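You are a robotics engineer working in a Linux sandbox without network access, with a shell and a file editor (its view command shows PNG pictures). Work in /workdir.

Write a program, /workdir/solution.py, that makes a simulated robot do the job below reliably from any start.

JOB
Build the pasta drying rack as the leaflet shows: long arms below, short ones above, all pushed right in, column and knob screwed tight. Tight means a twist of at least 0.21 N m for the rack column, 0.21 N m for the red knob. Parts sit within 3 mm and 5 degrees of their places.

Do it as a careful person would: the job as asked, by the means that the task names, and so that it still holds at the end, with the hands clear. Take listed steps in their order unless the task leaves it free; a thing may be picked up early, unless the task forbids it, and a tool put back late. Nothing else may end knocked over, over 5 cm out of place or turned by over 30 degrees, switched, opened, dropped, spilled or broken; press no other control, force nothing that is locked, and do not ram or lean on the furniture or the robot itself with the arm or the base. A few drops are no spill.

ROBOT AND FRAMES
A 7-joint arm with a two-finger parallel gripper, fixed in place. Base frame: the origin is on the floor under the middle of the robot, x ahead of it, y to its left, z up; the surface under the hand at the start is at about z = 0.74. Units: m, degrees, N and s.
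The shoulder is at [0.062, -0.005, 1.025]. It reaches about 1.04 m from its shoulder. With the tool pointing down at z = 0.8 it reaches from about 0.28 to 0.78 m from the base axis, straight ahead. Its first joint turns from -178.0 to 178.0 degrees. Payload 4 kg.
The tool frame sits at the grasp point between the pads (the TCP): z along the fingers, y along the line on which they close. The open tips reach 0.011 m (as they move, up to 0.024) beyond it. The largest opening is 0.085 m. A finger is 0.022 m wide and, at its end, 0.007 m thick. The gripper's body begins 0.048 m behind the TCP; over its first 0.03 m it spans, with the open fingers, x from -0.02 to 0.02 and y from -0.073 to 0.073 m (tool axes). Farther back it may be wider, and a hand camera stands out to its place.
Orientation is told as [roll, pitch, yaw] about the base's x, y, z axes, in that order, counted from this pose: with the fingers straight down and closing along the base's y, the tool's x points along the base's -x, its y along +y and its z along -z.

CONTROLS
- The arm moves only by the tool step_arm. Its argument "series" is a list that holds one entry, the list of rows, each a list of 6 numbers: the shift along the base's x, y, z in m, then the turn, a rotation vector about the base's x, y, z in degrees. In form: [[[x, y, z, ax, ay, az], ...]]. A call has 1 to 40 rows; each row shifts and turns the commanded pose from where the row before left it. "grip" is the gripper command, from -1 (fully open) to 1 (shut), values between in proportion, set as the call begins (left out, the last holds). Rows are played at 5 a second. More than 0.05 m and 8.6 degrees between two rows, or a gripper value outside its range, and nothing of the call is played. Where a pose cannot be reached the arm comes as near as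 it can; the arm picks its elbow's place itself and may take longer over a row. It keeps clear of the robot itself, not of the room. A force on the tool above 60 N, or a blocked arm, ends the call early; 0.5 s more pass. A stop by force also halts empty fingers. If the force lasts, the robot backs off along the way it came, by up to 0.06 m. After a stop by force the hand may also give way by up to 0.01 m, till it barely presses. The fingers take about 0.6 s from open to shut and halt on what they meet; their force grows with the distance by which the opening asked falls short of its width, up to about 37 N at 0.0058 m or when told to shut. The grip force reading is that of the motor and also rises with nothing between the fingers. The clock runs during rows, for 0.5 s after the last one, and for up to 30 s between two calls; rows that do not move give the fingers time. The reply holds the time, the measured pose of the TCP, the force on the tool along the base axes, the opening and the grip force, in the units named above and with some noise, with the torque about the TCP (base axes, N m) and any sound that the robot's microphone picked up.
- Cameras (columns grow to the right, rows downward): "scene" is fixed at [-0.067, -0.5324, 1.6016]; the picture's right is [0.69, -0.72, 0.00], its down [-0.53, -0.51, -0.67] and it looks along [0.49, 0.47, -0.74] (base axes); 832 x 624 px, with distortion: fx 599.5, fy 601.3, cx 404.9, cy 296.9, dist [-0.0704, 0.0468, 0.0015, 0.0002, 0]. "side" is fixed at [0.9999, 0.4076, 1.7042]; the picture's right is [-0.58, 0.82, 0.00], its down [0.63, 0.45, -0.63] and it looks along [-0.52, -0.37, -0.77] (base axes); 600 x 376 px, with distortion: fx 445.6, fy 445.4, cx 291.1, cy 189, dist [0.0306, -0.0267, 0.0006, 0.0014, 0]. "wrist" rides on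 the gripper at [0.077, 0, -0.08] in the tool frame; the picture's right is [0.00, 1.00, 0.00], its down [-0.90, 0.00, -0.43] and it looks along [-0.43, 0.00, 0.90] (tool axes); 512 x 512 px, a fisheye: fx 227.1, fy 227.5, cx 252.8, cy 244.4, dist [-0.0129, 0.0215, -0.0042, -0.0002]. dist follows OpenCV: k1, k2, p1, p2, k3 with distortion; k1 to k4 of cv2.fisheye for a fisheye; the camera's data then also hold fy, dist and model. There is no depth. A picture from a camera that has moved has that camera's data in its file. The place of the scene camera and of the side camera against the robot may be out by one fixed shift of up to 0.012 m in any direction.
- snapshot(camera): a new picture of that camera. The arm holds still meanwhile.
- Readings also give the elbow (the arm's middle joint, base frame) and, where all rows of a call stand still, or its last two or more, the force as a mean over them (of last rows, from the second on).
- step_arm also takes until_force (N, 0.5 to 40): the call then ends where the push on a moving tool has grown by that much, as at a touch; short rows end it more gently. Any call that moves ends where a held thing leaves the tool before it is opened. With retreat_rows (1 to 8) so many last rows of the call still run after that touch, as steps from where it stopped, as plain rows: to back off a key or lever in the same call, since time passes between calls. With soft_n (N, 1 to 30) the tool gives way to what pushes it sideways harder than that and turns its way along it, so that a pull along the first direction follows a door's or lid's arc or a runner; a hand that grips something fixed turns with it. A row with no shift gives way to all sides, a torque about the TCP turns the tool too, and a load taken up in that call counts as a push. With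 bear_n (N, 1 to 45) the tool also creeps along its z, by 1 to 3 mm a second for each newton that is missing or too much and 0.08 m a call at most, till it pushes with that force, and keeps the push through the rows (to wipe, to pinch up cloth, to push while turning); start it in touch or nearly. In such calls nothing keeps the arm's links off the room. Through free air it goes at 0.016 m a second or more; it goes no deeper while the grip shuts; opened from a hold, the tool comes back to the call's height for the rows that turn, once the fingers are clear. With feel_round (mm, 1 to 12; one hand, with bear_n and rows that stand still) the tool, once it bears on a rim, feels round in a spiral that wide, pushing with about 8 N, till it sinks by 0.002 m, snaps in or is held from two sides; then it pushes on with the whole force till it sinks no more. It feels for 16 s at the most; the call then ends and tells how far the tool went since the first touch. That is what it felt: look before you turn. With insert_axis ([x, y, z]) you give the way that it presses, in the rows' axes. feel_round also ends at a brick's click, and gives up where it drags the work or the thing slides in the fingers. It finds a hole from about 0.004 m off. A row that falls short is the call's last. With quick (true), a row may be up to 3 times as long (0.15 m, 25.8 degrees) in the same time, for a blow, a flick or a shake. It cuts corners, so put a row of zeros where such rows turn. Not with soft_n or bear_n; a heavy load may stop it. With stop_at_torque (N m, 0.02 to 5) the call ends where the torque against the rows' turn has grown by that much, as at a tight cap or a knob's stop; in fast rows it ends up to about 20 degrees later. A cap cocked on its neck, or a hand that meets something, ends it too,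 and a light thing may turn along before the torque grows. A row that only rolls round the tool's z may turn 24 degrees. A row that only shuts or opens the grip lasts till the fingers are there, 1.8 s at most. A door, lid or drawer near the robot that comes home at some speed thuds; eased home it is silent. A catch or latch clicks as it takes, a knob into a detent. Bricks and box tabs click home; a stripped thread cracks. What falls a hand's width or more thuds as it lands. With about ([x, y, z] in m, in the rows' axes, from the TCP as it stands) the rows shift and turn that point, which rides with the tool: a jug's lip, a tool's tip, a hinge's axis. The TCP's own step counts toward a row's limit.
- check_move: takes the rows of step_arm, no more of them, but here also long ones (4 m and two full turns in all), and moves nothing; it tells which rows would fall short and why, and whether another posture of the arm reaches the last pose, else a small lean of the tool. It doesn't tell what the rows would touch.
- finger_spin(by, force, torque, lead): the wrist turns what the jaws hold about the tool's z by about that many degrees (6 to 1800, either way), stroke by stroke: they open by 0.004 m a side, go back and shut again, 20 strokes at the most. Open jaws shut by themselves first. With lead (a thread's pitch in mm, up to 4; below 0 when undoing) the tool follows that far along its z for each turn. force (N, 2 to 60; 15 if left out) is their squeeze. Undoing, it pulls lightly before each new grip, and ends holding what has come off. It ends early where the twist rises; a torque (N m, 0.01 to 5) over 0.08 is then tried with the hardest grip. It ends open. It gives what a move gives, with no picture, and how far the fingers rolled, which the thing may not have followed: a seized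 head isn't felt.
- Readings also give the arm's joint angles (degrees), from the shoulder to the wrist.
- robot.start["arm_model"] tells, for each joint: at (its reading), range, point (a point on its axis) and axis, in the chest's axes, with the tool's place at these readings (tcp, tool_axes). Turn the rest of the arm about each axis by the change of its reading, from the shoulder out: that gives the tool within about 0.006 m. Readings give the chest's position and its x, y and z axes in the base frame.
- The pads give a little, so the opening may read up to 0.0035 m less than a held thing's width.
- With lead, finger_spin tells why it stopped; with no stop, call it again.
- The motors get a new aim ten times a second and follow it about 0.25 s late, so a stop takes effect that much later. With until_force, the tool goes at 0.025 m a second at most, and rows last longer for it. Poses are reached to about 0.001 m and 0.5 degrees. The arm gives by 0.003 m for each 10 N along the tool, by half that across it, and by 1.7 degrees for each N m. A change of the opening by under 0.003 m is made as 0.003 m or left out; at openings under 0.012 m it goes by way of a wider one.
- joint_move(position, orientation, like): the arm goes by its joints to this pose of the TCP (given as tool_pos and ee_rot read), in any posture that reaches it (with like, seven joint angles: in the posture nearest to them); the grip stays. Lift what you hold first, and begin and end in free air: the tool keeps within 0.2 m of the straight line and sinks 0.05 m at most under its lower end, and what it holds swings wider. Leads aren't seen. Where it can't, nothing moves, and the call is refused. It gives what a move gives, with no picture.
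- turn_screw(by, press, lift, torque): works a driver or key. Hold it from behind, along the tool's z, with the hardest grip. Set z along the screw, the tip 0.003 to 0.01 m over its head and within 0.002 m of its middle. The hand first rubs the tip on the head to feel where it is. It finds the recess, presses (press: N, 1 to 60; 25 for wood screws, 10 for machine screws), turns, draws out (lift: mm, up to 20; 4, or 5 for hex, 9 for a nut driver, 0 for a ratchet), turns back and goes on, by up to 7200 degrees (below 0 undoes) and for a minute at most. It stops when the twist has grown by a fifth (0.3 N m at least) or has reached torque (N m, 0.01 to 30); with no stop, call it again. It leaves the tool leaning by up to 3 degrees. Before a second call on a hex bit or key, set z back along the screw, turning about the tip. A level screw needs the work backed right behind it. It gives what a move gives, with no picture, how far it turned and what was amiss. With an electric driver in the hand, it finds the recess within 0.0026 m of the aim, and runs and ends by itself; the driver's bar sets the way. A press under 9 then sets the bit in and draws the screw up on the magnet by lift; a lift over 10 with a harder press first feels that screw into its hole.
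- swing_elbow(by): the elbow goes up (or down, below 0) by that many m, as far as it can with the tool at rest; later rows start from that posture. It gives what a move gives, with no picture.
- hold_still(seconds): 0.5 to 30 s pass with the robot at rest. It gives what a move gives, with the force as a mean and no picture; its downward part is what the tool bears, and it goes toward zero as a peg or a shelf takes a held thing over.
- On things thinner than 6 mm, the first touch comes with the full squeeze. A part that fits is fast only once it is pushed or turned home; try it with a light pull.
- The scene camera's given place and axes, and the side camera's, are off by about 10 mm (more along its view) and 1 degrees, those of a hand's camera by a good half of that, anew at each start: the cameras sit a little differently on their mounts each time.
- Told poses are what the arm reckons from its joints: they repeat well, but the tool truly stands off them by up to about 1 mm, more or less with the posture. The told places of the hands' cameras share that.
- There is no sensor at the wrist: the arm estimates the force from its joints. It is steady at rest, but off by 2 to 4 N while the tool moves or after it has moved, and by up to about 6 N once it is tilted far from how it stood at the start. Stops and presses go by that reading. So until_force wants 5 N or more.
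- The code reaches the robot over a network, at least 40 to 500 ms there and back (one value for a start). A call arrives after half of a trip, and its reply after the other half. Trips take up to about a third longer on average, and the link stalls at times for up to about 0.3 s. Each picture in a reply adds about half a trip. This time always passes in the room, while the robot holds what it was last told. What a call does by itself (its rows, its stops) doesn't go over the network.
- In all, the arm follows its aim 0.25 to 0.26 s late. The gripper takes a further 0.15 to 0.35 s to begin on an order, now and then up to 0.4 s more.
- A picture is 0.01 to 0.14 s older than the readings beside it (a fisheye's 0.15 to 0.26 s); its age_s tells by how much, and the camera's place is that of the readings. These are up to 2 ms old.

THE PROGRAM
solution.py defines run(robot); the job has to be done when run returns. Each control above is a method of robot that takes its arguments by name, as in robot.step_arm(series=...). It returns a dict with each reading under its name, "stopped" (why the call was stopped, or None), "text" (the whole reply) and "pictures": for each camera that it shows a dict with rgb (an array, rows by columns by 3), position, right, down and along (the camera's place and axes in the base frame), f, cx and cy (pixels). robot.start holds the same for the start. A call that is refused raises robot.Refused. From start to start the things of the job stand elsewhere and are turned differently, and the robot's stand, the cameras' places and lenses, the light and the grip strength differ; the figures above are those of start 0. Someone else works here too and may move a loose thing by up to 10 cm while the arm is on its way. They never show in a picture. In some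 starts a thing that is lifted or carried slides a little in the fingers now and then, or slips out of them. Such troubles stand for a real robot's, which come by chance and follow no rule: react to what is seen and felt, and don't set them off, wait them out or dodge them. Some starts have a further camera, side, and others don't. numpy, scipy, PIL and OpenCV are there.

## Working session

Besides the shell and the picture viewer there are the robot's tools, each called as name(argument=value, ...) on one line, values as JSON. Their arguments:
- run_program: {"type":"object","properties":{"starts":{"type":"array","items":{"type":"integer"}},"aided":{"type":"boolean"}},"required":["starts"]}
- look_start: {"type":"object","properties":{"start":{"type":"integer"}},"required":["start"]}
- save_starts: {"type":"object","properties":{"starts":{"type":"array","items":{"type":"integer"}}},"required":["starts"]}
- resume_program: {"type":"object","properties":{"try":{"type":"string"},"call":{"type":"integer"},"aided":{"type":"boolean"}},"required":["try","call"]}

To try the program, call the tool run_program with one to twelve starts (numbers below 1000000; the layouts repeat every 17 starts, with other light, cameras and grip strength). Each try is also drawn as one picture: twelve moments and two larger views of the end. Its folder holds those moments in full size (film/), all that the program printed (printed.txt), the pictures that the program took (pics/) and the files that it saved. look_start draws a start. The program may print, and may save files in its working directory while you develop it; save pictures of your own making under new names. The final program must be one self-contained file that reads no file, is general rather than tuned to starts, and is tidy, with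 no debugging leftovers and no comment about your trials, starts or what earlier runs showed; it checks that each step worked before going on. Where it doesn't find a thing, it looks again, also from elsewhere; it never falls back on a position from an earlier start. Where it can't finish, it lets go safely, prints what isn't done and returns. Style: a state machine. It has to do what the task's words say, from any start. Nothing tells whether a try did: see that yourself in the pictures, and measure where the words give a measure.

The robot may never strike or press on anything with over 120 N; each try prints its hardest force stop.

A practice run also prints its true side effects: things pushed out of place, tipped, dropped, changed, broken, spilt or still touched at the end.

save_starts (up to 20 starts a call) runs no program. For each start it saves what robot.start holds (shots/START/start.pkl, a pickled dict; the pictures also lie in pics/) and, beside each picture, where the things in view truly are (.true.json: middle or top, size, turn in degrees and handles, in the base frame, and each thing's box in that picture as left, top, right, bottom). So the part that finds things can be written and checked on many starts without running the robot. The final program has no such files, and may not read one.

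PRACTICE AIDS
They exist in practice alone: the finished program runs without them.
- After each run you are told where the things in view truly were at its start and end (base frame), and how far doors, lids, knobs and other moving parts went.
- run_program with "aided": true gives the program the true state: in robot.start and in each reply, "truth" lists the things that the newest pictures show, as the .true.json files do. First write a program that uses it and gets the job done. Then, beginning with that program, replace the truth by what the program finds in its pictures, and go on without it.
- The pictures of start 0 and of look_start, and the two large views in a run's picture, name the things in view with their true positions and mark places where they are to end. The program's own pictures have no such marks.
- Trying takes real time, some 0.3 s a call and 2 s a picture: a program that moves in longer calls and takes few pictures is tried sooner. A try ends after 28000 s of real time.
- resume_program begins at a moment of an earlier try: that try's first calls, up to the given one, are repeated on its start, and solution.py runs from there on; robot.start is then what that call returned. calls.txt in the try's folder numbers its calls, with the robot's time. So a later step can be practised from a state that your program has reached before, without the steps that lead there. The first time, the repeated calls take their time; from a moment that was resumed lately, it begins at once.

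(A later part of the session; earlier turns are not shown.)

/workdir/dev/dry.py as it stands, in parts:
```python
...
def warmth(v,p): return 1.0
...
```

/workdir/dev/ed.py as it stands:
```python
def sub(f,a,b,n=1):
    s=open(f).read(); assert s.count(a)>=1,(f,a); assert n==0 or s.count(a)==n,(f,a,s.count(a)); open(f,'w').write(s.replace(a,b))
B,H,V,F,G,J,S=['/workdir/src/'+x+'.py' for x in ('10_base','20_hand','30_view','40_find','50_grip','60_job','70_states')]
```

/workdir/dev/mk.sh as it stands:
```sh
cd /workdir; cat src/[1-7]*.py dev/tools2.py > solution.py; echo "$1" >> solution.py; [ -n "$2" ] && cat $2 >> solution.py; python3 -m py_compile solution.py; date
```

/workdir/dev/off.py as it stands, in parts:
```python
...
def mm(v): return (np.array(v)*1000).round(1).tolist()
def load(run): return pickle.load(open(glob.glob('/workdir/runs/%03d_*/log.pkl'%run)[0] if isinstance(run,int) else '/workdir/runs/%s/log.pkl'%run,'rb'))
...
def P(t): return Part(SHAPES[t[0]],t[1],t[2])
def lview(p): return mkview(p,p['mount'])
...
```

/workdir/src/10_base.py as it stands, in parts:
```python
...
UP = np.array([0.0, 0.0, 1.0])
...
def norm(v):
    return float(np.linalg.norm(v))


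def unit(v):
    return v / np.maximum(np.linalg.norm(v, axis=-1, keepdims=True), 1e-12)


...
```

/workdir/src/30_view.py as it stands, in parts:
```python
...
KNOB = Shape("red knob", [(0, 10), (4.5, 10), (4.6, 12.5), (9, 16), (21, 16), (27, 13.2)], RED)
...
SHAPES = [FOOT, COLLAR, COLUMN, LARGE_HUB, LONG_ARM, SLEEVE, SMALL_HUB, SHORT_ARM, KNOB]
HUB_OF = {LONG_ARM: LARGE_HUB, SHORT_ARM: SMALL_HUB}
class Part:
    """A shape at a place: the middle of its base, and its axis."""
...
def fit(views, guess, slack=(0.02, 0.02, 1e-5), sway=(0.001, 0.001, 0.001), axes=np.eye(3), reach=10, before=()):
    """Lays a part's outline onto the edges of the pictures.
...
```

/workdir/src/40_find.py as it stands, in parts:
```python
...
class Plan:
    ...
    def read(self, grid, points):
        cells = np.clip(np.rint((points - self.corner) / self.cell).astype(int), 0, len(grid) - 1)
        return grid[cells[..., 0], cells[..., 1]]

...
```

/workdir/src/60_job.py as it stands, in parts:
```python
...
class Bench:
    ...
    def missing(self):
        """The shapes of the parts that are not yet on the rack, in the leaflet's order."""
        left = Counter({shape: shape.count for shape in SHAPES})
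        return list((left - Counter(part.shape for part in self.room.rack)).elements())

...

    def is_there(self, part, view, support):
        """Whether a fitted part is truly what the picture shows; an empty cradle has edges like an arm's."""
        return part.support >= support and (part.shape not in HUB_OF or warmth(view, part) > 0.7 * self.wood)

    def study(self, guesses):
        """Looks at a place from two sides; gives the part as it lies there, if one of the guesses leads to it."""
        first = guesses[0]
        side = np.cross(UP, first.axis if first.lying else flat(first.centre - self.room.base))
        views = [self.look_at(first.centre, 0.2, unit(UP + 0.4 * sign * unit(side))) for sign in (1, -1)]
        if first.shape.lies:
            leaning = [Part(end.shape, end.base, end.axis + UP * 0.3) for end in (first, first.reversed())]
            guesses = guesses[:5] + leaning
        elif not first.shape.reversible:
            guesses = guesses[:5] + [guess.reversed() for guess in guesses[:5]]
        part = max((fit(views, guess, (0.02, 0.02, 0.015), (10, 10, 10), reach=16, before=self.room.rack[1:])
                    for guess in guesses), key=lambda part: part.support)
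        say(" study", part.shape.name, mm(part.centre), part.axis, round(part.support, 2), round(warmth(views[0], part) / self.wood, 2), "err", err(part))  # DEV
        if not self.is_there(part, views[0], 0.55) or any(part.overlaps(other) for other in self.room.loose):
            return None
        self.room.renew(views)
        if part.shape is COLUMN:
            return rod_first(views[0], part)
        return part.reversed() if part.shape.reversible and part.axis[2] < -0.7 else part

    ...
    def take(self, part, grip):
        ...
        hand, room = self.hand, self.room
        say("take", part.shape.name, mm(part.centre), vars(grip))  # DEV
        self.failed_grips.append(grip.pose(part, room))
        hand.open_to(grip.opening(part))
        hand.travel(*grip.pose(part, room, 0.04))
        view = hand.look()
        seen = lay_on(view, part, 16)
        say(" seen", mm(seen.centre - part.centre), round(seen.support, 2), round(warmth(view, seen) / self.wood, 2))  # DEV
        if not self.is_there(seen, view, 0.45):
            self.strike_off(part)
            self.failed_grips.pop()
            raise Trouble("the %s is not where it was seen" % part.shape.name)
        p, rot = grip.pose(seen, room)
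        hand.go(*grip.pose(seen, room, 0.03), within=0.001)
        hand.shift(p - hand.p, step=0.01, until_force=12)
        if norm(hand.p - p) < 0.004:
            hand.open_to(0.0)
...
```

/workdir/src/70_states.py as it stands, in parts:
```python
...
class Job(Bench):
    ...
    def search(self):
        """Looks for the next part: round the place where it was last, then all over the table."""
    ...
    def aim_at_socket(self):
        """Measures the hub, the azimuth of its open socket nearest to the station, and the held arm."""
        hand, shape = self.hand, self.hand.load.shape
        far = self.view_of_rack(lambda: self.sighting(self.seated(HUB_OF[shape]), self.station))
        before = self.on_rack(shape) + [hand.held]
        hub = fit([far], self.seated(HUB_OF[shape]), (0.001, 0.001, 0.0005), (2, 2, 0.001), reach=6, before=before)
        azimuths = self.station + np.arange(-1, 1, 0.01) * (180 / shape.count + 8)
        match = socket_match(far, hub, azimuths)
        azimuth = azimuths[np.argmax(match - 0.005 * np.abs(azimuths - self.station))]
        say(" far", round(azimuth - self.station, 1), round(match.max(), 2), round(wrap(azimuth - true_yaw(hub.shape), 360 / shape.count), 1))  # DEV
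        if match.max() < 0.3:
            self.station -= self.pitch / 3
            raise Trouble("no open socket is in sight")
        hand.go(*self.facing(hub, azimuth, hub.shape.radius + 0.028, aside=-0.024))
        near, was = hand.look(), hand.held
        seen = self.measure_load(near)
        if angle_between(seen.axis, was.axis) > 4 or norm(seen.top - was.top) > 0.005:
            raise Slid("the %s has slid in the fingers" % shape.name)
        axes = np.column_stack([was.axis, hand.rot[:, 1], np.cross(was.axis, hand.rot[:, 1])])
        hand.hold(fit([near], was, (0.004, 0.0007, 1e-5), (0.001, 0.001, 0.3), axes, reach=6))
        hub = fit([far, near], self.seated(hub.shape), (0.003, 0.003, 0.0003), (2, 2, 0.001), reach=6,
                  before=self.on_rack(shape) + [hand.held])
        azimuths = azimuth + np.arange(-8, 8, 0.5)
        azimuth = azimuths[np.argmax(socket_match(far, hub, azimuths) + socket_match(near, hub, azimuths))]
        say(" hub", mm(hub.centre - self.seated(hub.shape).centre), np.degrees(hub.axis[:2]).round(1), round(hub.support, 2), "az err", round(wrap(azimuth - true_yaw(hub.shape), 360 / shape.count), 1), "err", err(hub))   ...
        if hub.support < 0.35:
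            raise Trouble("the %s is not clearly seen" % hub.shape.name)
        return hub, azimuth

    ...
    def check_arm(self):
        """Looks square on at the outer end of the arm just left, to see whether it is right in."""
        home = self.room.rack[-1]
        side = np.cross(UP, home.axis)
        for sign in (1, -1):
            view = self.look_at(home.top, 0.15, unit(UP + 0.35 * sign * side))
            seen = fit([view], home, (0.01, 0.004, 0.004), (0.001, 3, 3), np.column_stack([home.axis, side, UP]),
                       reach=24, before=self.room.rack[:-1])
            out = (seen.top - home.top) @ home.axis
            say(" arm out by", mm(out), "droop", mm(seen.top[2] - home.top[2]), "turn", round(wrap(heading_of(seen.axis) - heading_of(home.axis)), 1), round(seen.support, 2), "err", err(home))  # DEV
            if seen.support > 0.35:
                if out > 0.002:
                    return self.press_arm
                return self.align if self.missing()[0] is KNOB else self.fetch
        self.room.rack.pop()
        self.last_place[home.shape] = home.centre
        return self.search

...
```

```bash
cd /workdir; grep -h " study" runs/0[23]*/notes.txt | cut -c1-190; cat /tmp/x4.py; cat /tmp/rooms.py; cat dev/dryall.sh
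```

```text
[82]  study column [241.5, 484.1, 758.3] [0.976 0.21  0.061] 0.41 0.48 err ([244.1, 101.9, -7.2], 91)
[86]  study column [668.2, 179.3, 757.6] [-0.279 -0.96  -0.005] 0.32 0.53 err ([-122.9, 462.3, -3.4], 91)
[90]  study column [544.8, 222.0, 756.6] [-0.279 -0.96   0.016] 0.36 0.75 err ([0.4, 419.6, -3.4], 91)
[106]  study column [208.2, 662.0, 780.1] [-0.981 -0.193  0.001] 0.31 0.09 err ([370.4, -56.8, -26.2], 91)
[110]  study column [667.9, 178.3, 757.8] [ 0.268  0.963 -0.004] 0.35 0.57 err ([-148.7, 371.9, -3.6], 91)
[114]  study column [641.4, 92.9, 799.1] [0.024 0.011 1.   ] 0.22 0.05 err ([-110.5, 502.6, -92.6], 91)
[132]  study column [241.2, 484.1, 756.8] [0.979 0.202 0.018] 0.5 0.59 err ([244.2, 102.3, -3.6], 91)
[136]  study column [543.1, 215.4, 757.0] [0.286 0.957 0.037] 0.35 0.65 err ([-24.7, 335.2, -4.7], 91)
[140]  study column [569.3, 194.6, 773.2] [-0.218 -0.971 -0.097] 0.25 0.1 err ([-26.9, 447.5, -14.5], 91)
[157]  study column [545.1, 222.0, 755.7] [-0.28  -0.96   0.013] 0.35 0.6 err ([0.2, 419.6, -2.3], 91)
[161]  study column [581.1, 211.2, 756.2] [-0.272 -0.962  0.035] 0.33 0.36 err ([-36.2, 430.5, -3.9], 91)
[165]  study column [606.7, 197.6, 778.6] [-0.276 -0.96   0.047] 0.33 0.09 err ([-61.7, 444.0, -26.9], 91)
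[35]  study collar [634.2, -183.6, 749.9] [ 0.    -0.009  1.   ] 0.97 0.3 err ([0.8, -0.4, -0.9], 0)
[82]  study column [569.0, 563.7, 751.9] [-0.742  0.669 -0.025] 0.91 1.27 err ([-1.8, 0.5, 3.3], 91)
[42]  study collar [548.2, 409.5, 755.5] [-0.555  0.78   0.288] 0.28 1.49 err ([-259.2, -51.5, 20.5], 0)
[47]  study collar [504.1, 613.8, 768.9] [-0.664  0.746  0.044] 0.33 0.41 err ([-215.1, -255.8, 7.1], 0)
[52]  study collar [479.5, 645.5, 754.5] [ 0.581 -0.814 -0.004] 0.24 0.57 err ([-190.5, -287.5, 21.5], 0)
[68]  study collar [287.9, 358.0, 776.6] [0.014 0.006 1.   ] 0.82 0.71 err ([1.1, 0.0, -0.6], 0)
[103]  study column [662.3, 227.7, 755.9] [-0.8   -0.599  0.005] 0.88 1.08 err ([0.7, -0.3, -0.2], 89)
[187]  study large hub [583.8, 349.7, 770.0] [-0.376  0.927 -0.005] 0.82 0.83 err ([1.2, 0.3, -1.0], 90)
[225]  study long arm [289.2, 519.1, 746.0] [-0.986  0.164  0.002] 0.82 0.95 err ([-1.6, -1.1, 0.0], 0, -0.1)
[242]  study long arm [509.5, 174.0, 754.0] [ 0.143  0.96  -0.239] 0.59 1.04 err ([115.4, 195.7, 15.0], -17, 9.7)
[287]  study long arm [112.9, 689.0, 757.8] [0.986 0.166 0.   ] 0.91 0.99 err ([1.3, 0.8, 0.2], 0, 0.1)
[291]  study long arm [119.0, 651.6, 758.4] [0.986 0.166 0.007] 0.89 1.09 err ([2.0, 0.1, -0.4], 0, -0.9)
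[295]  study long arm [125.0, 614.0, 758.6] [ 0.986  0.165 -0.003] 0.87 1.03 err ([2.1, 0.7, -0.6], 0, -0.4)
[312]  study long arm [125.5, 614.4, 757.9] [0.986 0.166 0.   ] 0.91 1.0 err ([1.6, 0.4, 0.1], 0, 0.1)
[316]  study long arm [106.7, 726.7, 758.4] [ 0.986  0.166 -0.007] 0.93 1.18 err ([1.3, 0.1, -0.4], 0, 0.1)
[321]  study long arm [118.9, 651.3, 758.4] [0.986 0.166 0.001] 0.89 0.99 err ([2.2, 0.3, -0.4], 0, -0.5)
[463]  study long arm [78.4, 598.0, 750.9] [-0.168  0.986  0.003] 0.46 0.44 err ([-139.2, -188.9, 149.1], -2, 145.8)
[467]  study long arm [69.4, 651.3, 750.2] [-0.169  0.986 -0.001] 0.45 0.46 err ([-194.1, -188.5, 149.8], -2, 146.8)
[471]  study long arm [175.6, 614.7, 751.3] [-0.167  0.986 -0.002] 0.54 0.6 err ([-140.1, -90.4, 148.7], -2, 145.8)
[488]  study long arm [175.9, 614.5, 751.6] [-0.17   0.986 -0.002] 0.51 0.53 err ([-140.1, -89.7, 148.4], -2, 145.6)
[492]  study long arm [167.2, 668.7, 748.8] [-0.157  0.987 -0.026] 0.44 0.49 err ([-197.3, -91.5, 151.2], -2, 150.3)
[496]  study long arm [170.5, 646.1, 751.4] [-0.169  0.986  0.002] 0.48 0.46 err ([-171.5, -89.8, 148.6], -2, 145.4)
[513]  study long arm [175.9, 613.5, 750.9] [-0.166  0.986  0.004] 0.47 0.58 err ([-137.8, -90.4, 149.1], -2, 145.8)
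[517]  study long arm [69.3, 650.7, 750.6] [-0.169  0.986  0.001] 0.45 0.51 err ([-193.0, -188.9, 149.4], -2, 146.3)
[521]  study long arm [167.5, 668.1, 749.3] [-0.158  0.987 -0.031] 0.46 0.41 err ([-197.5, -91.2, 150.7], -2, 150.2)
[537]  study long arm [175.8, 613.9, 751.4] [-0.169  0.986 -0.001] 0.47 0.45 err ([-139.2, -90.0, 148.6], -2, 145.7)
[541]  study long arm [69.3, 650.9, 750.7] [-0.168  0.986  0.002] 0.45 0.46 err ([-193.1, -188.9, 149.3], -2, 146.1)
[545]  study long arm [78.4, 598.3, 752.0] [-0.168  0.986 -0.001] 0.52 0.48 err ([-140.1, -188.7, 148.0], -2, 145.1)
[243]  study long arm [333.3, 323.0, 769.6] [-0.644  0.706  0.295] 0.85 0.99 err ([0.0, -1.2, -0.6], -17, -49.9)
[446]  study spacer sleeve [507.8, 229.2, 753.4] [ 0.614  0.789 -0.023] 0.84 1.05 err ([1.2, -0.2, -0.4], 90)
[495]  study small hub [607.5, 94.9, 776.2] [0.009 0.01  1.   ] 0.72 0.32 err ([1.5, 0.1, -0.2], 0)
[526]  study short arm [510.3, 158.2, 758.8] [-0.606  0.762 -0.228] 0.89 0.99 err ([-0.6, -0.4, 0.2], -13, -2.7)
[544]  study short arm [464.7, 386.5, 746.2] [ 0.59  -0.807 -0.002] 0.81 1.11 err ([0.4, 1.4, -0.2], 0, -0.1)
[577]  study short arm [549.2, 125.4, 758.5] [0.869 0.495 0.001] 0.86 1.0 err ([0.5, -0.7, -0.5], 0, -0.6)
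[608]  study short arm [567.2, 92.8, 758.2] [0.869 0.496 0.002] 0.84 1.08 err ([0.3, -1.1, -0.2], 0, -0.3)
[641]  study short arm [585.4, 59.0, 758.0] [0.869 0.495 0.004] 0.87 1.16 err ([0.0, -1.2, -0.0], 0, -0.3)
[686]  study red knob [718.7, 200.2, 754.5] [0.097 0.988 0.12 ] 0.66 1.43 err None
[69]  study collar [305.1, 30.6, 748.5] [-0.002 -0.008 -1.   ] 0.84 0.63 err ([0.9, -0.6, 0.5], 180)
[498]  study red knob [234.4, 78.3, 746.2] [-0.029 -0.033 -0.999] 0.2 0.8 err None
[502]  study red knob [611.0, -243.0, 753.2] [-0.016 -0.032  0.999] 0.88 1.45 err None
[184]  study long arm [426.4, 359.7, 758.4] [0.978 0.21  0.003] 0.82 1.29 err ([-0.3, 0.4, -0.4], 0, -2.7)
[294]  study small hub [317.8, -133.3, 752.5] [-0.007 -0.007  1.   ] 0.95 0.39 err ([-0.8, -0.7, -0.5], 0)
[386]  study short arm [708.1, 369.1, 738.9] [-0.988  0.117 -0.097] 0.26 0.11 err ([212.6, 193.0, 221.1], -3, 221.7)
[432]  study short arm [426.4, 0.2, 775.1] [-0.119  0.992 -0.036] 0.0 0.01 err ([106.8, -76.7, 184.9], -2, 184.9)
[437]  study short arm [451.2, -90.3, 760.0] [-0.122  0.991 -0.057] 0.0 -0.0 err ([194.3, -63.4, 200.0], -2, 201.3)
[443]  study short arm [293.1, 127.5, 766.1] [ 0.869 -0.415  0.27 ] 0.08 -0.01 err ([98.2, 65.3, 194.9], -1, 176.4)
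[470]  study short arm [247.3, 130.2, 766.0] [ 0.853 -0.475  0.216] 0.1 0.0 err ([124.7, 88.1, 195.0], -1, 179.6)
exec(open('/workdir/dev/off.py').read())
import time
log=load('031_start8')
def pics(a,b): return [p for p in log if a<=p['call']<=b and 'study' not in p['where'] and 'search' in p['where']]
for ck,shape,groups in ((34,COLLAR,[(35,38)]),(96,COLUMN,[(97,99)]),(179,LARGE_HUB,[(180,182)]),(234,LONG_ARM,[(235,238)]),(265,LONG_ARM,[(266,270),(271,283)]),(456,LONG_ARM,[(457,459),(472,484),(497,509),(522,533)])):
  job=job_at('031_start8',ck); room=job.room
  for g in groups:
    t=time.time(); ps=pics(*g); vs=[lview(p) for p in ps]
    if not vs: continue
    print(shape.name,g,len(vs),[(mm(x[0].centre),round(x[0].axis[2],2),round(x[0].support,2),len(x)) for x in find_strays(vs,room,shape,job.wood*0.95)[:4]],round(time.time()-t,1))
for g in [(472,484),(497,509)]:
    print([(mm(x[0].centre),x[0].axis,len(x)) for x in find_strays([lview(p) for p in pics(*g)],room,SHORT_ARM,job.wood*0.95)[:4]])
sys.exit()
for p in log:
    if p['where'][-1]=='take':
        v=lview(p); near=min([P(x) for x in p['loose']],key=lambda q:norm(q.centre-p['tool_pos']))
        if near.shape.lies: print(p['call'],near.shape.name,round(warmth(v,lay_on(v,near,16))/1.787,2),end='; ')
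exec(open('/workdir/dev/off.py').read())
import time
ims=[]
for s in range(17,34):
    t0=time.time()
    log=survey_log(s); mount,table=pickle.load(open('/tmp/mount%d.pkl'%s,'rb'))
    views=[mkview(p,mount) for p in log[:5]]
    start=pickle.load(open('/workdir/shots/%d/start.pkl'%(s-17),'rb'))
    room=Room(Kinematics(start).base); room.table=table; room.chart(views)
    parts=find_parts(views,room,[x for sh in SHAPES for x in [sh]*sh.count])
    arms=[p for p in parts if p.shape in HUB_OF]
    w=[warmth(min(views,key=lambda v:norm(v.p-a.centre)),a) for a in arms]
    tp=tparts([t for p in log[:5] for t in p['truth']])
    e=[min([norm(flat(p.centre-t.centre)) for t in tp if t.shape is p.shape]) for p in parts if p.shape not in (KNOB,COLUMN)]
    print(s,len(parts),'maxerr',mm(max(e)),'wood',np.round([min(w),np.median(w),max(w)],2),'edge',mm(min(room.plan.read(room.to_edge,p.centre) for p in parts)),'tall',mm(min(room.plan.read(room.to_tall,p.centre) for p in parts)),round(time.time()-t0,1),flush=True)
    pickle.dump((table,room.to_tall,room.to_wall,room.to_edge,room.taken,[(SHAPES.index(p.shape),p.base,p.axis) for p in parts]),open('/tmp/room%d.pkl'%s,'wb'))
    im=np.zeros(room.taken.shape+(3,),'uint8'); im[room.to_edge>0]=(60,90,140); im[room.taken]=(200,200,200); im[room.to_tall<0]=(200,80,60); im[room.to_wall<=-0.035]=(120,40,30)
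    for p in parts: im[p.distance(room.plan.points)<0]=(0,200,0)
    ims.append(im[::-1,::-1][20:220,20:320])
sheet(ims,4)
cd /workdir; timeout 570 python3 dev/dry.py 17 18 19 20 21 22 23 24 > /tmp/dry1.txt 2>&1 & timeout 570 python3 dev/dry.py 25 26 27 28 29 30 31 32 33 > /tmp/dry2.txt 2>&1; wait; cat /tmp/dry1.txt /tmp/dry2.txt | grep -v "^The rack" | uniq | sed "s/np.float64//; s/'calls': //; s/'rows': //; s/'look': //" | cut -c1-220 | head -40
```

```bash
cd /workdir; cat > /tmp/e1.py <<'EOF'
exec(open('/workdir/dev/ed.py').read())
sub(J,'''    def is_there(self, part, view, support):
        """Whether a fitted part is truly what the picture shows; an empty cradle has edges like an arm's."""
        return part.support >= support and (part.shape not in HUB_OF or warmth(view, part) > 0.7 * self.wood)''',
'''    def is_there(self, part, view, support, warm):
        """Whether a fitted part is truly what the picture shows; an empty cradle has edges like an arm's."""
        return part.support >= support and (part.shape not in HUB_OF or warmth(view, part) > warm * self.wood)''')
sub(J,'self.is_there(part, views[0], 0.55)','self.is_there(part, views[0], 0.55, 0.7)')
sub(J,'self.is_there(seen, view, 0.45)','self.is_there(seen, view, 0.45, 0.45)')
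sub(S,'if hub.support < 0.35:','if hub.support < 0.2:')
sub(S,'''        home = self.room.rack[-1]
        side = np.cross(UP, home.axis)
''','''        home = self.room.rack[-1]
        side, there = np.cross(UP, home.axis), False
''')
sub(S,'''            if seen.support > 0.35:
                if out > 0.002:
                    return self.press_arm
                return self.align if self.missing()[0] is KNOB else self.fetch
        self.room.rack.pop()
''','''            there |= seen.support > 0.35
            if seen.support > 0.35 and out < 0.002:
                return self.align if self.missing()[0] is KNOB else self.fetch
        if there:
            return self.press_arm
        self.room.rack.pop()
''')
EOF
python3 /tmp/e1.py; grep -h "arm out by" runs/03[2-4]*/notes.txt | awk '{print $5, $7, $9, $10}' | tr '\n' ';'; (timeout 560 python3 /tmp/rooms.py > /tmp/rooms.txt 2>&1 &  timeout 560 python3 /tmp/x4.py > /tmp/x4.txt 2>&1; wait); cat /tmp/rooms.txt /tmp/x4.txt | cut -c1-260
```

```text
-0.9 -7.6 0.6 0.88;-0.5 -8.1 1.0 0.94;-0.5 -6.2 0.4 0.94;-0.5 -4.9 0.4 0.92;-0.5 -4.2 0.6 0.95;-0.3 -1.9 0.7 0.99;-0.3 -4.0 1.5 0.84;-0.5 -4.4 0.8 0.86;-0.8 -3.0 0.5 0.87;-1.1 -1.3 0.8 0.88;-0.0 -5.4 0.3 0.8;-0.2 -3.3 0.2 0.74;3.9 -3.2 0.3 0.85;-0.3 -1.9 0.2 0.84;0.1 -1.7 0.1 0.75;0.3 -2.0 0.1 0.78;0.1 -4.3 -0.5 0.91;-0.5 -0.6 1.5 0.63;-0.3 -0.3 1.1 0.68;-0.2 1.0 0.5 0.76;-1.9 -1.5 0.5 0.78;-2.1 -1.2 0.2 0.82;-0.9 -5.0 0.0 0.65;-0.7 -5.8 -0.3 0.66;-0.7 -3.4 0.4 0.62;-0.5 -1.0 0.2 0.61;-0.8 -2.1 0.0 0.61;-0.3 -4.2 -0.2 0.63;1.0 1.4 0.4 0.49;-0.1 1.0 0.1 0.37;-0.2 0.9 0.3 0.48;-0.9 -1.9 0.0 0.72;-0.4 -5.1 0.8 0.92;-0.2 -6.0 0.5 0.94;-0.2 -6.1 0.8 0.95;0.5 -4.3 0.2 0.97;0.4 -3.7 0.5 0.94;-0.1 -3.2 0.1 0.96;0.0 -3.4 1.2 0.69;8.5 -3.0 1.2 0.63;-0.4 -3.1 1.0 0.8;-0.1 -1.8 0.8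 0.79;0.2 -2.7 -0.2 0.88;0.0 -4.6 0.8 0.77;0.0 -3.9 0.3 0.78;-0.2 -2.0 0.9 0.79;0.1 -2.6 0.8 0.75;0.1 -2.1 0.4 0.77;-0.5 -3.4 0.0 0.87;-0.9 -3.1 1.3 0.63;-0.9 -3.3 1.1 0.69;-1.1 -1.6 0.8 0.65;-0.4 -2.0 0.7 0.85;-0.2 -6.0 0.5 0.89;-0.6 -5.3 0.9 0.86;0.1 -5.0 0.9 0.86;-0.1 -2.7 0.8 0.85;-0.1 -2.0 0.3 0.78;0.3 -3.7 -0.2 0.9;-1.2 -5.2 0.8 0.87;-0.3 -3.3 1.0 0.83;-0.1 -1.5 0.5 0.82;-1.1 -1.9 0.6 0.8;0.4 -6.4 0.9 0.92;0.5 -4.2 0.8 0.85;0.6 -3.9 0.5 0.93;0.3 -2.0 0.5 0.85;0.4 -2.5 0.4 0.91;0.1 -5.2 0.1 0.89;-0.9 -4.1 0.7 0.73;-0.4 -4.4 0.9 0.69;0.1 -4.4 0.4 0.76;-0.2 -0.5 0.5 0.65;0.1 -2.4 0.5 0.73;-0.3 -3.6 -0.3 0.93;-0.5 -2.9 0.7 0.91;-0.7 -4.2 0.8 0.84;-1.3 -2.8 0.7 0.88;17 17 maxerr 2.5 wood [1.02 1.23 1.4 ] edge 52.70000076293945 tall 51.599998474121094 28.5
18 17 maxerr 3.0 wood [0.69 0.79 1.37] edge 42.0 tall 77.9000015258789 24.1
19 17 maxerr 4.1 wood [1.67 1.82 1.91] edge 84.0 tall 108.0 20.6
20 17 maxerr 1.3 wood [1.16 1.46 1.56] edge 96.0 tall 78.0 28.0
21 17 maxerr 2.6 wood [1.55 1.9  2.03] edge 139.1999969482422 tall 127.19999694824219 23.7
22 17 maxerr 2.3 wood [1.53 1.69 1.87] edge 39.5 tall 105.5 28.7
23 17 maxerr 3.3 wood [0.   1.97 2.16] edge 72.0 tall 127.0 23.7
24 17 maxerr 3.3 wood [0.91 0.98 1.14] edge 96.0 tall 84.0 24.9
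25 17 maxerr 1.6 wood [1.79 2.04 2.26] edge 63.599998474121094 tall 55.20000076293945 26.7
26 17 maxerr 2.8 wood [1.15 1.77 1.91] edge 55.20000076293945 tall 115.0999984741211 24.7
27 17 maxerr 2.1 wood [1.23 1.59 1.69] edge 148.6999969482422 tall 55.20000076293945 31.4
28 17 maxerr 3.2 wood [1.13 1.38 1.57] edge 63.599998474121094 tall 85.0999984741211 25.6
29 17 maxerr 2.3 wood [1.26 1.32 1.4 ] edge 78.0 tall 66.0 24.6
30 17 maxerr 3.8 wood [0.   1.29 1.48] edge 60.0 tall 60.0 25.0
31 17 maxerr 4.0 wood [1.54 1.66 2.01] edge 124.69999694824219 tall 140.1999969482422 34.2
32 17 maxerr 1.5 wood [1.21 1.36 1.85] edge 58.79999923706055 tall 50.400001525878906 19.3
33 17 maxerr 2.7 wood [1.38 1.49 1.76] edge 63.599998474121094 tall 148.60000610351562 20.5
collar (35, 38) 1 [([287.4, 358.2, 776.4], np.float64(1.0), 0.98, 8), ([534.3, 409.6, 767.8], np.float64(0.0), 0.43, 1), ([492.6, 605.1, 768.2], np.float64(0.0), 0.4, 1), ([460.6, 645.6, 768.2], np.float64(-0.0), 0.37, 1)] 2.9
column (97, 99) 1 [([661.8, 227.8, 752.9], np.float64(0.01), 0.96, 3)] 2.7
large hub (180, 182) 1 [([583.0, 350.0, 769.2], np.float64(0.0), 0.96, 4), ([541.1, 52.3, 769.4], np.float64(-0.0), 0.42, 2), ([299.8, 384.4, 796.6], np.float64(-0.0), 0.31, 2), ([278.2, 367.3, 797.0], np.float64(-0.0), 0.28, 1)] 2.8
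long arm (235, 238) 1 [([330.1, 325.1, 744.5], np.float64(0.04), 0.87, 9), ([305.5, 351.3, 773.1], np.float64(0.02), 0.67, 1)] 7.4
long arm (266, 270) 1 [([324.8, 320.3, 745.4], np.float64(0.02), 0.79, 5), ([310.9, 345.0, 774.0], np.float64(-0.0), 0.7, 1)] 7.3
long arm (271, 283) 5 [([107.5, 699.1, 747.1], np.float64(-0.03), 0.85, 3), ([329.1, 328.5, 745.9], np.float64(0.01), 0.83, 11)] 24.1
long arm (457, 459) 1 [] 7.5
long arm (472, 484) 5 [([330.4, 327.8, 746.4], np.float64(0.01), 0.81, 18), ([346.4, 308.6, 758.7], np.float64(0.05), 0.64, 1), ([311.9, 347.8, 773.2], np.float64(0.03), 0.7, 2), ([343.2, 440.2, 746.4], np.float64(-0.03), 0.63, 2)] 31.6
long arm (497, 509) 5 [([534.4, 105.8, 746.2], np.float64(0.02), 0.8, 6), ([569.6, 39.3, 746.3], np.float64(-0.02), 0.66, 4), ([552.8, 72.7, 746.8], np.float64(-0.03), 0.7, 2)] 29.3
long arm (522, 533) 5 [([76.8, 609.5, 759.7], np.float64(-0.01), 0.95, 2), ([70.6, 635.4, 747.8], np.float64(0.01), 0.91, 1), ([525.5, 115.9, 746.1], np.float64(-0.01), 0.87, 4)] 27.1
[([553.5, 128.8, 746.8], array([ 0.862,  0.507, -0.006]), 16), ([590.3, 59.7, 746.5], array([ 0.876,  0.482, -0.01 ]), 12), ([572.1, 94.5, 746.3], array([ 0.872,  0.489, -0.014]), 16), ([345.3, 316.2, 747.1], array([-0.63 ,  0.77 ,  0.102]), 23)]
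[([550.6, 125.0, 756.5], array([ 0.867,  0.498, -0.026]), 12), ([570.3, 97.6, 746.6], array([ 0.875,  0.484, -0.02 ]), 16), ([587.0, 57.1, 756.8], array([ 0.87 ,  0.492, -0.029]), 16), ([382.0, 432.8, 746.7], array([0.892, 0.451, 0.015]), 12)]
```

```bash
cd /workdir; cat > /tmp/x17.py <<'EOF'
exec(open('/workdir/dev/off.py').read())
import re
NAMES={s.name:s for s in SHAPES}
for d in sorted(glob.glob('/workdir/runs/0[23]*')):
    try: t=open(d+'/notes.txt').read()
    except: continue
    ms=re.findall(r'\[(\d+)\]  study (.*?) \[(.*?)\] \[(.*?)\] (\S+) (\S+) err (.*)',t)
    if not ms: continue
    log=load(d.split('/')[-1]); w=re.search(r'wood (\S+)',t)
    for call,name,c,a,sup,warm,e in ms:
        ps=[p for p in log if p['call']<=int(call)][-2:]
        if 'mount' not in ps[0]: continue
        sh=NAMES[name]; c=np.array(eval(c))/1000; a=unit(np.array([float(x) for x in a.split()]))
        g=Part(sh,c-a*sh.length/2,a); vs=[lview(p) for p in ps]
        part=fit(vs,g,(0.02,0.02,0.015),(10,10,10),reach=16,before=[P(x) for x in ps[0]['rack']][1:])
        w0=warmth(vs[0],g)/max(float(warm),1e-3)
        print(d[-11:],call,name,'old',sup,warm,'new',round(part.support,2),round(warmth(vs[0],part)/w0,2) if float(warm)>0.05 else '-','moved',mm(norm(part.centre-g.centre)),e[:24])
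EOF
python3 /tmp/x17.py
```

```text
/026_start1 82 column old 0.41 0.48 new 0.42 0.48 moved 0.1 ([244.1, 101.9, -7.2], 9
/026_start1 86 column old 0.32 0.53 new 0.32 0.54 moved 0.0 ([-122.9, 462.3, -3.4], 
/026_start1 90 column old 0.36 0.75 new 0.36 0.79 moved 0.1 ([0.4, 419.6, -3.4], 91)
/026_start1 106 column old 0.31 0.09 new 0.3 0.07 moved 0.6 ([370.4, -56.8, -26.2], 
/026_start1 110 column old 0.35 0.57 new 0.35 0.64 moved 0.0 ([-148.7, 371.9, -3.6], 
/026_start1 114 column old 0.22 0.05 new 0.24 - moved 4.7 ([-110.5, 502.6, -92.6],
/026_start1 132 column old 0.5 0.59 new 0.5 0.59 moved 0.1 ([244.2, 102.3, -3.6], 9
/026_start1 136 column old 0.35 0.65 new 0.35 0.7 moved 0.1 ([-24.7, 335.2, -4.7], 9
/026_start1 140 column old 0.25 0.1 new 0.28 0.09 moved 8.5 ([-26.9, 447.5, -14.5], 
/026_start1 157 column old 0.35 0.6 new 0.35 0.61 moved 0.1 ([0.2, 419.6, -2.3], 91)
/026_start1 161 column old 0.33 0.36 new 0.34 0.37 moved 0.4 ([-36.2, 430.5, -3.9], 9
/026_start1 165 column old 0.33 0.09 new 0.31 0.05 moved 6.5 ([-61.7, 444.0, -26.9], 
/026_start3 35 collar old 0.97 0.3 new 0.97 0.3 moved 0.0 ([0.8, -0.4, -0.9], 0)
/027_start1 82 column old 0.91 1.27 new 0.91 1.27 moved 0.1 ([-1.8, 0.5, 3.3], 91)
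/031_start8 42 collar old 0.28 1.49 new 0.29 1.51 moved 0.9 ([-259.2, -51.5, 20.5], 
/031_start8 47 collar old 0.33 0.41 new 0.26 0.41 moved 7.8 ([-215.1, -255.8, 7.1], 
/031_start8 52 collar old 0.24 0.57 new 0.25 0.57 moved 1.1 ([-190.5, -287.5, 21.5],
/031_start8 68 collar old 0.82 0.71 new 0.82 0.71 moved 0.0 ([1.1, 0.0, -0.6], 0)
/031_start8 103 column old 0.88 1.08 new 0.88 1.08 moved 0.1 ([0.7, -0.3, -0.2], 89)
/031_start8 187 large hub old 0.82 0.83 new 0.82 0.83 moved 0.0 ([1.2, 0.3, -1.0], 90)
/031_start8 225 long arm old 0.82 0.95 new 0.82 0.95 moved 0.1 ([-1.6, -1.1, 0.0], 0, -
/031_start8 242 long arm old 0.59 1.04 new 0.59 1.03 moved 0.1 ([115.4, 195.7, 15.0], -
/031_start8 287 long arm old 0.91 0.99 new 0.91 0.99 moved 0.1 ([1.3, 0.8, 0.2], 0, 0.1
/031_start8 291 long arm old 0.89 1.09 new 0.89 1.09 moved 0.0 ([2.0, 0.1, -0.4], 0, -0
/031_start8 295 long arm old 0.87 1.03 new 0.87 1.03 moved 0.1 ([2.1, 0.7, -0.6], 0, -0
/031_start8 312 long arm old 0.91 1.0 new 0.91 1.0 moved 0.1 ([1.6, 0.4, 0.1], 0, 0.1
/031_start8 316 long arm old 0.93 1.18 new 0.93 1.18 moved 0.1 ([1.3, 0.1, -0.4], 0, 0.
/031_start8 321 long arm old 0.89 0.99 new 0.89 0.99 moved 0.1 ([2.2, 0.3, -0.4], 0, -0
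/031_start8 463 long arm old 0.46 0.44 new 0.41 0.44 moved 1.2 ([-139.2, -188.9, 149.1]
/031_start8 467 long arm old 0.45 0.46 new 0.42 0.46 moved 1.0 ([-194.1, -188.5, 149.8]
/031_start8 471 long arm old 0.54 0.6 new 0.5 0.6 moved 0.9 ([-140.1, -90.4, 148.7],
/031_start8 488 long arm old 0.51 0.53 new 0.5 0.53 moved 0.2 ([-140.1, -89.7, 148.4],
/031_start8 492 long arm old 0.44 0.49 new 0.39 0.49 moved 0.3 ([-197.3, -91.5, 151.2],
/031_start8 496 long arm old 0.48 0.46 new 0.5 0.46 moved 0.5 ([-171.5, -89.8, 148.6],
/031_start8 513 long arm old 0.47 0.58 new 0.42 0.56 moved 1.9 ([-137.8, -90.4, 149.1],
/031_start8 517 long arm old 0.45 0.51 new 0.4 0.51 moved 1.0 ([-193.0, -188.9, 149.4]
/031_start8 521 long arm old 0.46 0.41 new 0.43 0.41 moved 0.6 ([-197.5, -91.2, 150.7],
/031_start8 537 long arm old 0.47 0.45 new 0.39 0.45 moved 1.6 ([-139.2, -90.0, 148.6],
/031_start8 541 long arm old 0.45 0.46 new 0.4 0.45 moved 1.1 ([-193.1, -188.9, 149.3]
/031_start8 545 long arm old 0.52 0.48 new 0.5 0.48 moved 1.4 ([-140.1, -188.7, 148.0]
/032_start8 243 long arm old 0.85 0.99 new 0.85 0.99 moved 0.1 ([0.0, -1.2, -0.6], -17,
/032_start8 446 spacer sleeve old 0.84 1.05 new 0.84 1.05 moved 0.1 ([1.2, -0.2, -0.4], 90)
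/032_start8 495 small hub old 0.72 0.32 new 0.72 0.32 moved 0.1 ([1.5, 0.1, -0.2], 0)
/032_start8 526 short arm old 0.89 0.99 new 0.9 0.99 moved 0.0 ([-0.6, -0.4, 0.2], -13,
/032_start8 544 short arm old 0.81 1.11 new 0.81 1.11 moved 0.0 ([0.4, 1.4, -0.2], 0, -0
/032_start8 577 short arm old 0.86 1.0 new 0.86 1.0 moved 0.0 ([0.5, -0.7, -0.5], 0, -
/032_start8 608 short arm old 0.84 1.08 new 0.84 1.08 moved 0.1 ([0.3, -1.1, -0.2], 0, -
/032_start8 641 short arm old 0.87 1.16 new 0.87 1.16 moved 0.0 ([0.0, -1.2, -0.0], 0, -
/032_start8 686 red knob old 0.66 1.43 new 0.67 1.43 moved 0.0 None
033_start34 69 collar old 0.84 0.63 new 0.84 0.63 moved 0.0 ([0.9, -0.6, 0.5], 180)
033_start34 498 red knob old 0.2 0.8 new 0.29 0.9 moved 17.1 None
033_start34 502 red knob old 0.88 1.45 new 0.88 1.43 moved 0.5 None
034_start46 184 long arm old 0.82 1.29 new 0.82 1.29 moved 0.0 ([-0.3, 0.4, -0.4], 0, -
034_start46 294 small hub old 0.95 0.39 new 0.95 0.39 moved 0.0 ([-0.8, -0.7, -0.5], 0)
034_start46 386 short arm old 0.26 0.11 new 0.29 0.1 moved 7.3 ([212.6, 193.0, 221.1], 
034_start46 432 short arm old 0.0 0.01 new 0.0 - moved 0.0 ([106.8, -76.7, 184.9], 
034_start46 437 short arm old 0.0 -0.0 new 0.0 - moved 0.0 ([194.3, -63.4, 200.0], 
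034_start46 443 short arm old 0.08 -0.01 new 0.08 - moved 2.8 ([98.2, 65.3, 194.9], -1
034_start46 470 short arm old 0.1 0.0 new 0.1 - moved 1.3 ([124.7, 88.1, 195.0], -
```

```bash
cd /workdir; sh dev/mk.sh "ALL_CKPT=False"; sh dev/dryall.sh
```

```text
17 carry 951 risk 133 near 0 high 34 {279, 1848, 67} leeway (12, 'fetch', 1) gap ((0.01), 6, 'tighten_column', 3) relays 0 cpu 20 []
18 carry 876 risk 92 near 4 high 27 {289, 1830, 68} leeway (5, 'init', 1) gap ((-0.004), 7, 'fetch', 12) relays 1 cpu 25 ['   route 278 2.8']
19 carry 967 risk 248 near 0 high 17 {288, 1977, 68} leeway (11, 'plug', 12) gap ((0.009), 6, 'tighten_column', 3) relays 1 cpu 18 []
20 carry 909 risk 180 near 0 high 35 {289, 1870, 68} leeway (3, 'screw_knob', 17) gap ((-0.003), 6, 'stack', 10) relays 1 cpu 26 []
21 carry 975 risk 223 near 0 high 20 {288, 1931, 68} leeway (14, 'screw_knob', 17) gap ((-0.003), 6, 'stack', 10) relays 1 cpu 16 []
22 carry 946 risk 195 near 4 high 16 {289, 1927, 68} leeway (15, 'check_arm', 16) gap ((0.01), 6, 'tighten_column', 3) relays 1 cpu 20 []
23 carry 901 risk 177 near 0 high 32 {278, 1864, 67} leeway (10, 'fetch', 3) gap ((-0.004), 6, 'stack', 10) relays 0 cpu 26 []
24 carry 887 risk 217 near 0 high 13 {279, 1833, 67} leeway (13, 'fetch', 3) gap ((0.01), 6, 'tighten_column', 3) relays 0 cpu 19 []
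25 carry 935 risk 244 near 0 high 19 {279, 1829, 67} leeway (14, 'fetch', 2) gap ((0.01), 6, 'tighten_column', 3) relays 0 cpu 22 []
26 carry 909 risk 133 near 0 high 32 {278, 1932, 67} leeway (7, 'fetch', 3) gap ((0.01), 6, 'tighten_column', 3) relays 0 cpu 23 ['   route 278 3.9']
27 carry 1138 risk 74 near 0 high 19 {293, 2194, 68} leeway (11, 'fetch', 3) gap ((0.009), 6, 'tighten_column', 3) relays 1 cpu 27 []
28 carry 914 risk 145 near 0 high 6 {288, 1897, 68} leeway (18, 'fetch', 1) gap ((0.01), 6, 'tighten_column', 3) relays 1 cpu 20 []
29 carry 941 risk 215 near 0 high 40 {289, 1931, 68} leeway (9, 'fetch', 11) gap ((0.009), 6, 'tighten_column', 3) relays 1 cpu 19 ['   route 278 1.4']
30 carry 917 risk 200 near 0 high 24 {279, 1931, 67} leeway (-1, 'fetch', 1) gap ((0.01), 6, 'tighten_column', 3) relays 0 cpu 16 []
31 carry 912 risk 173 near 0 high 17 {288, 1890, 68} leeway (-2, 'init', 1) gap ((0.01), 6, 'tighten_column', 3) relays 1 cpu 17 []
32 carry 930 risk 227 near 0 high 17 {289, 1953, 68} leeway (-1, 'init', 1) gap ((0.001), 5, 'fetch', 12) relays 1 cpu 22 []
33 carry 927 risk 182 near 0 high 22 {288, 1961, 68} leeway (0, 'init', 1) gap ((-0.003), 6, 'stack', 10) relays 1 cpu 24 ['   route 278 1.4']
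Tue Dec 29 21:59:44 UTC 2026
```

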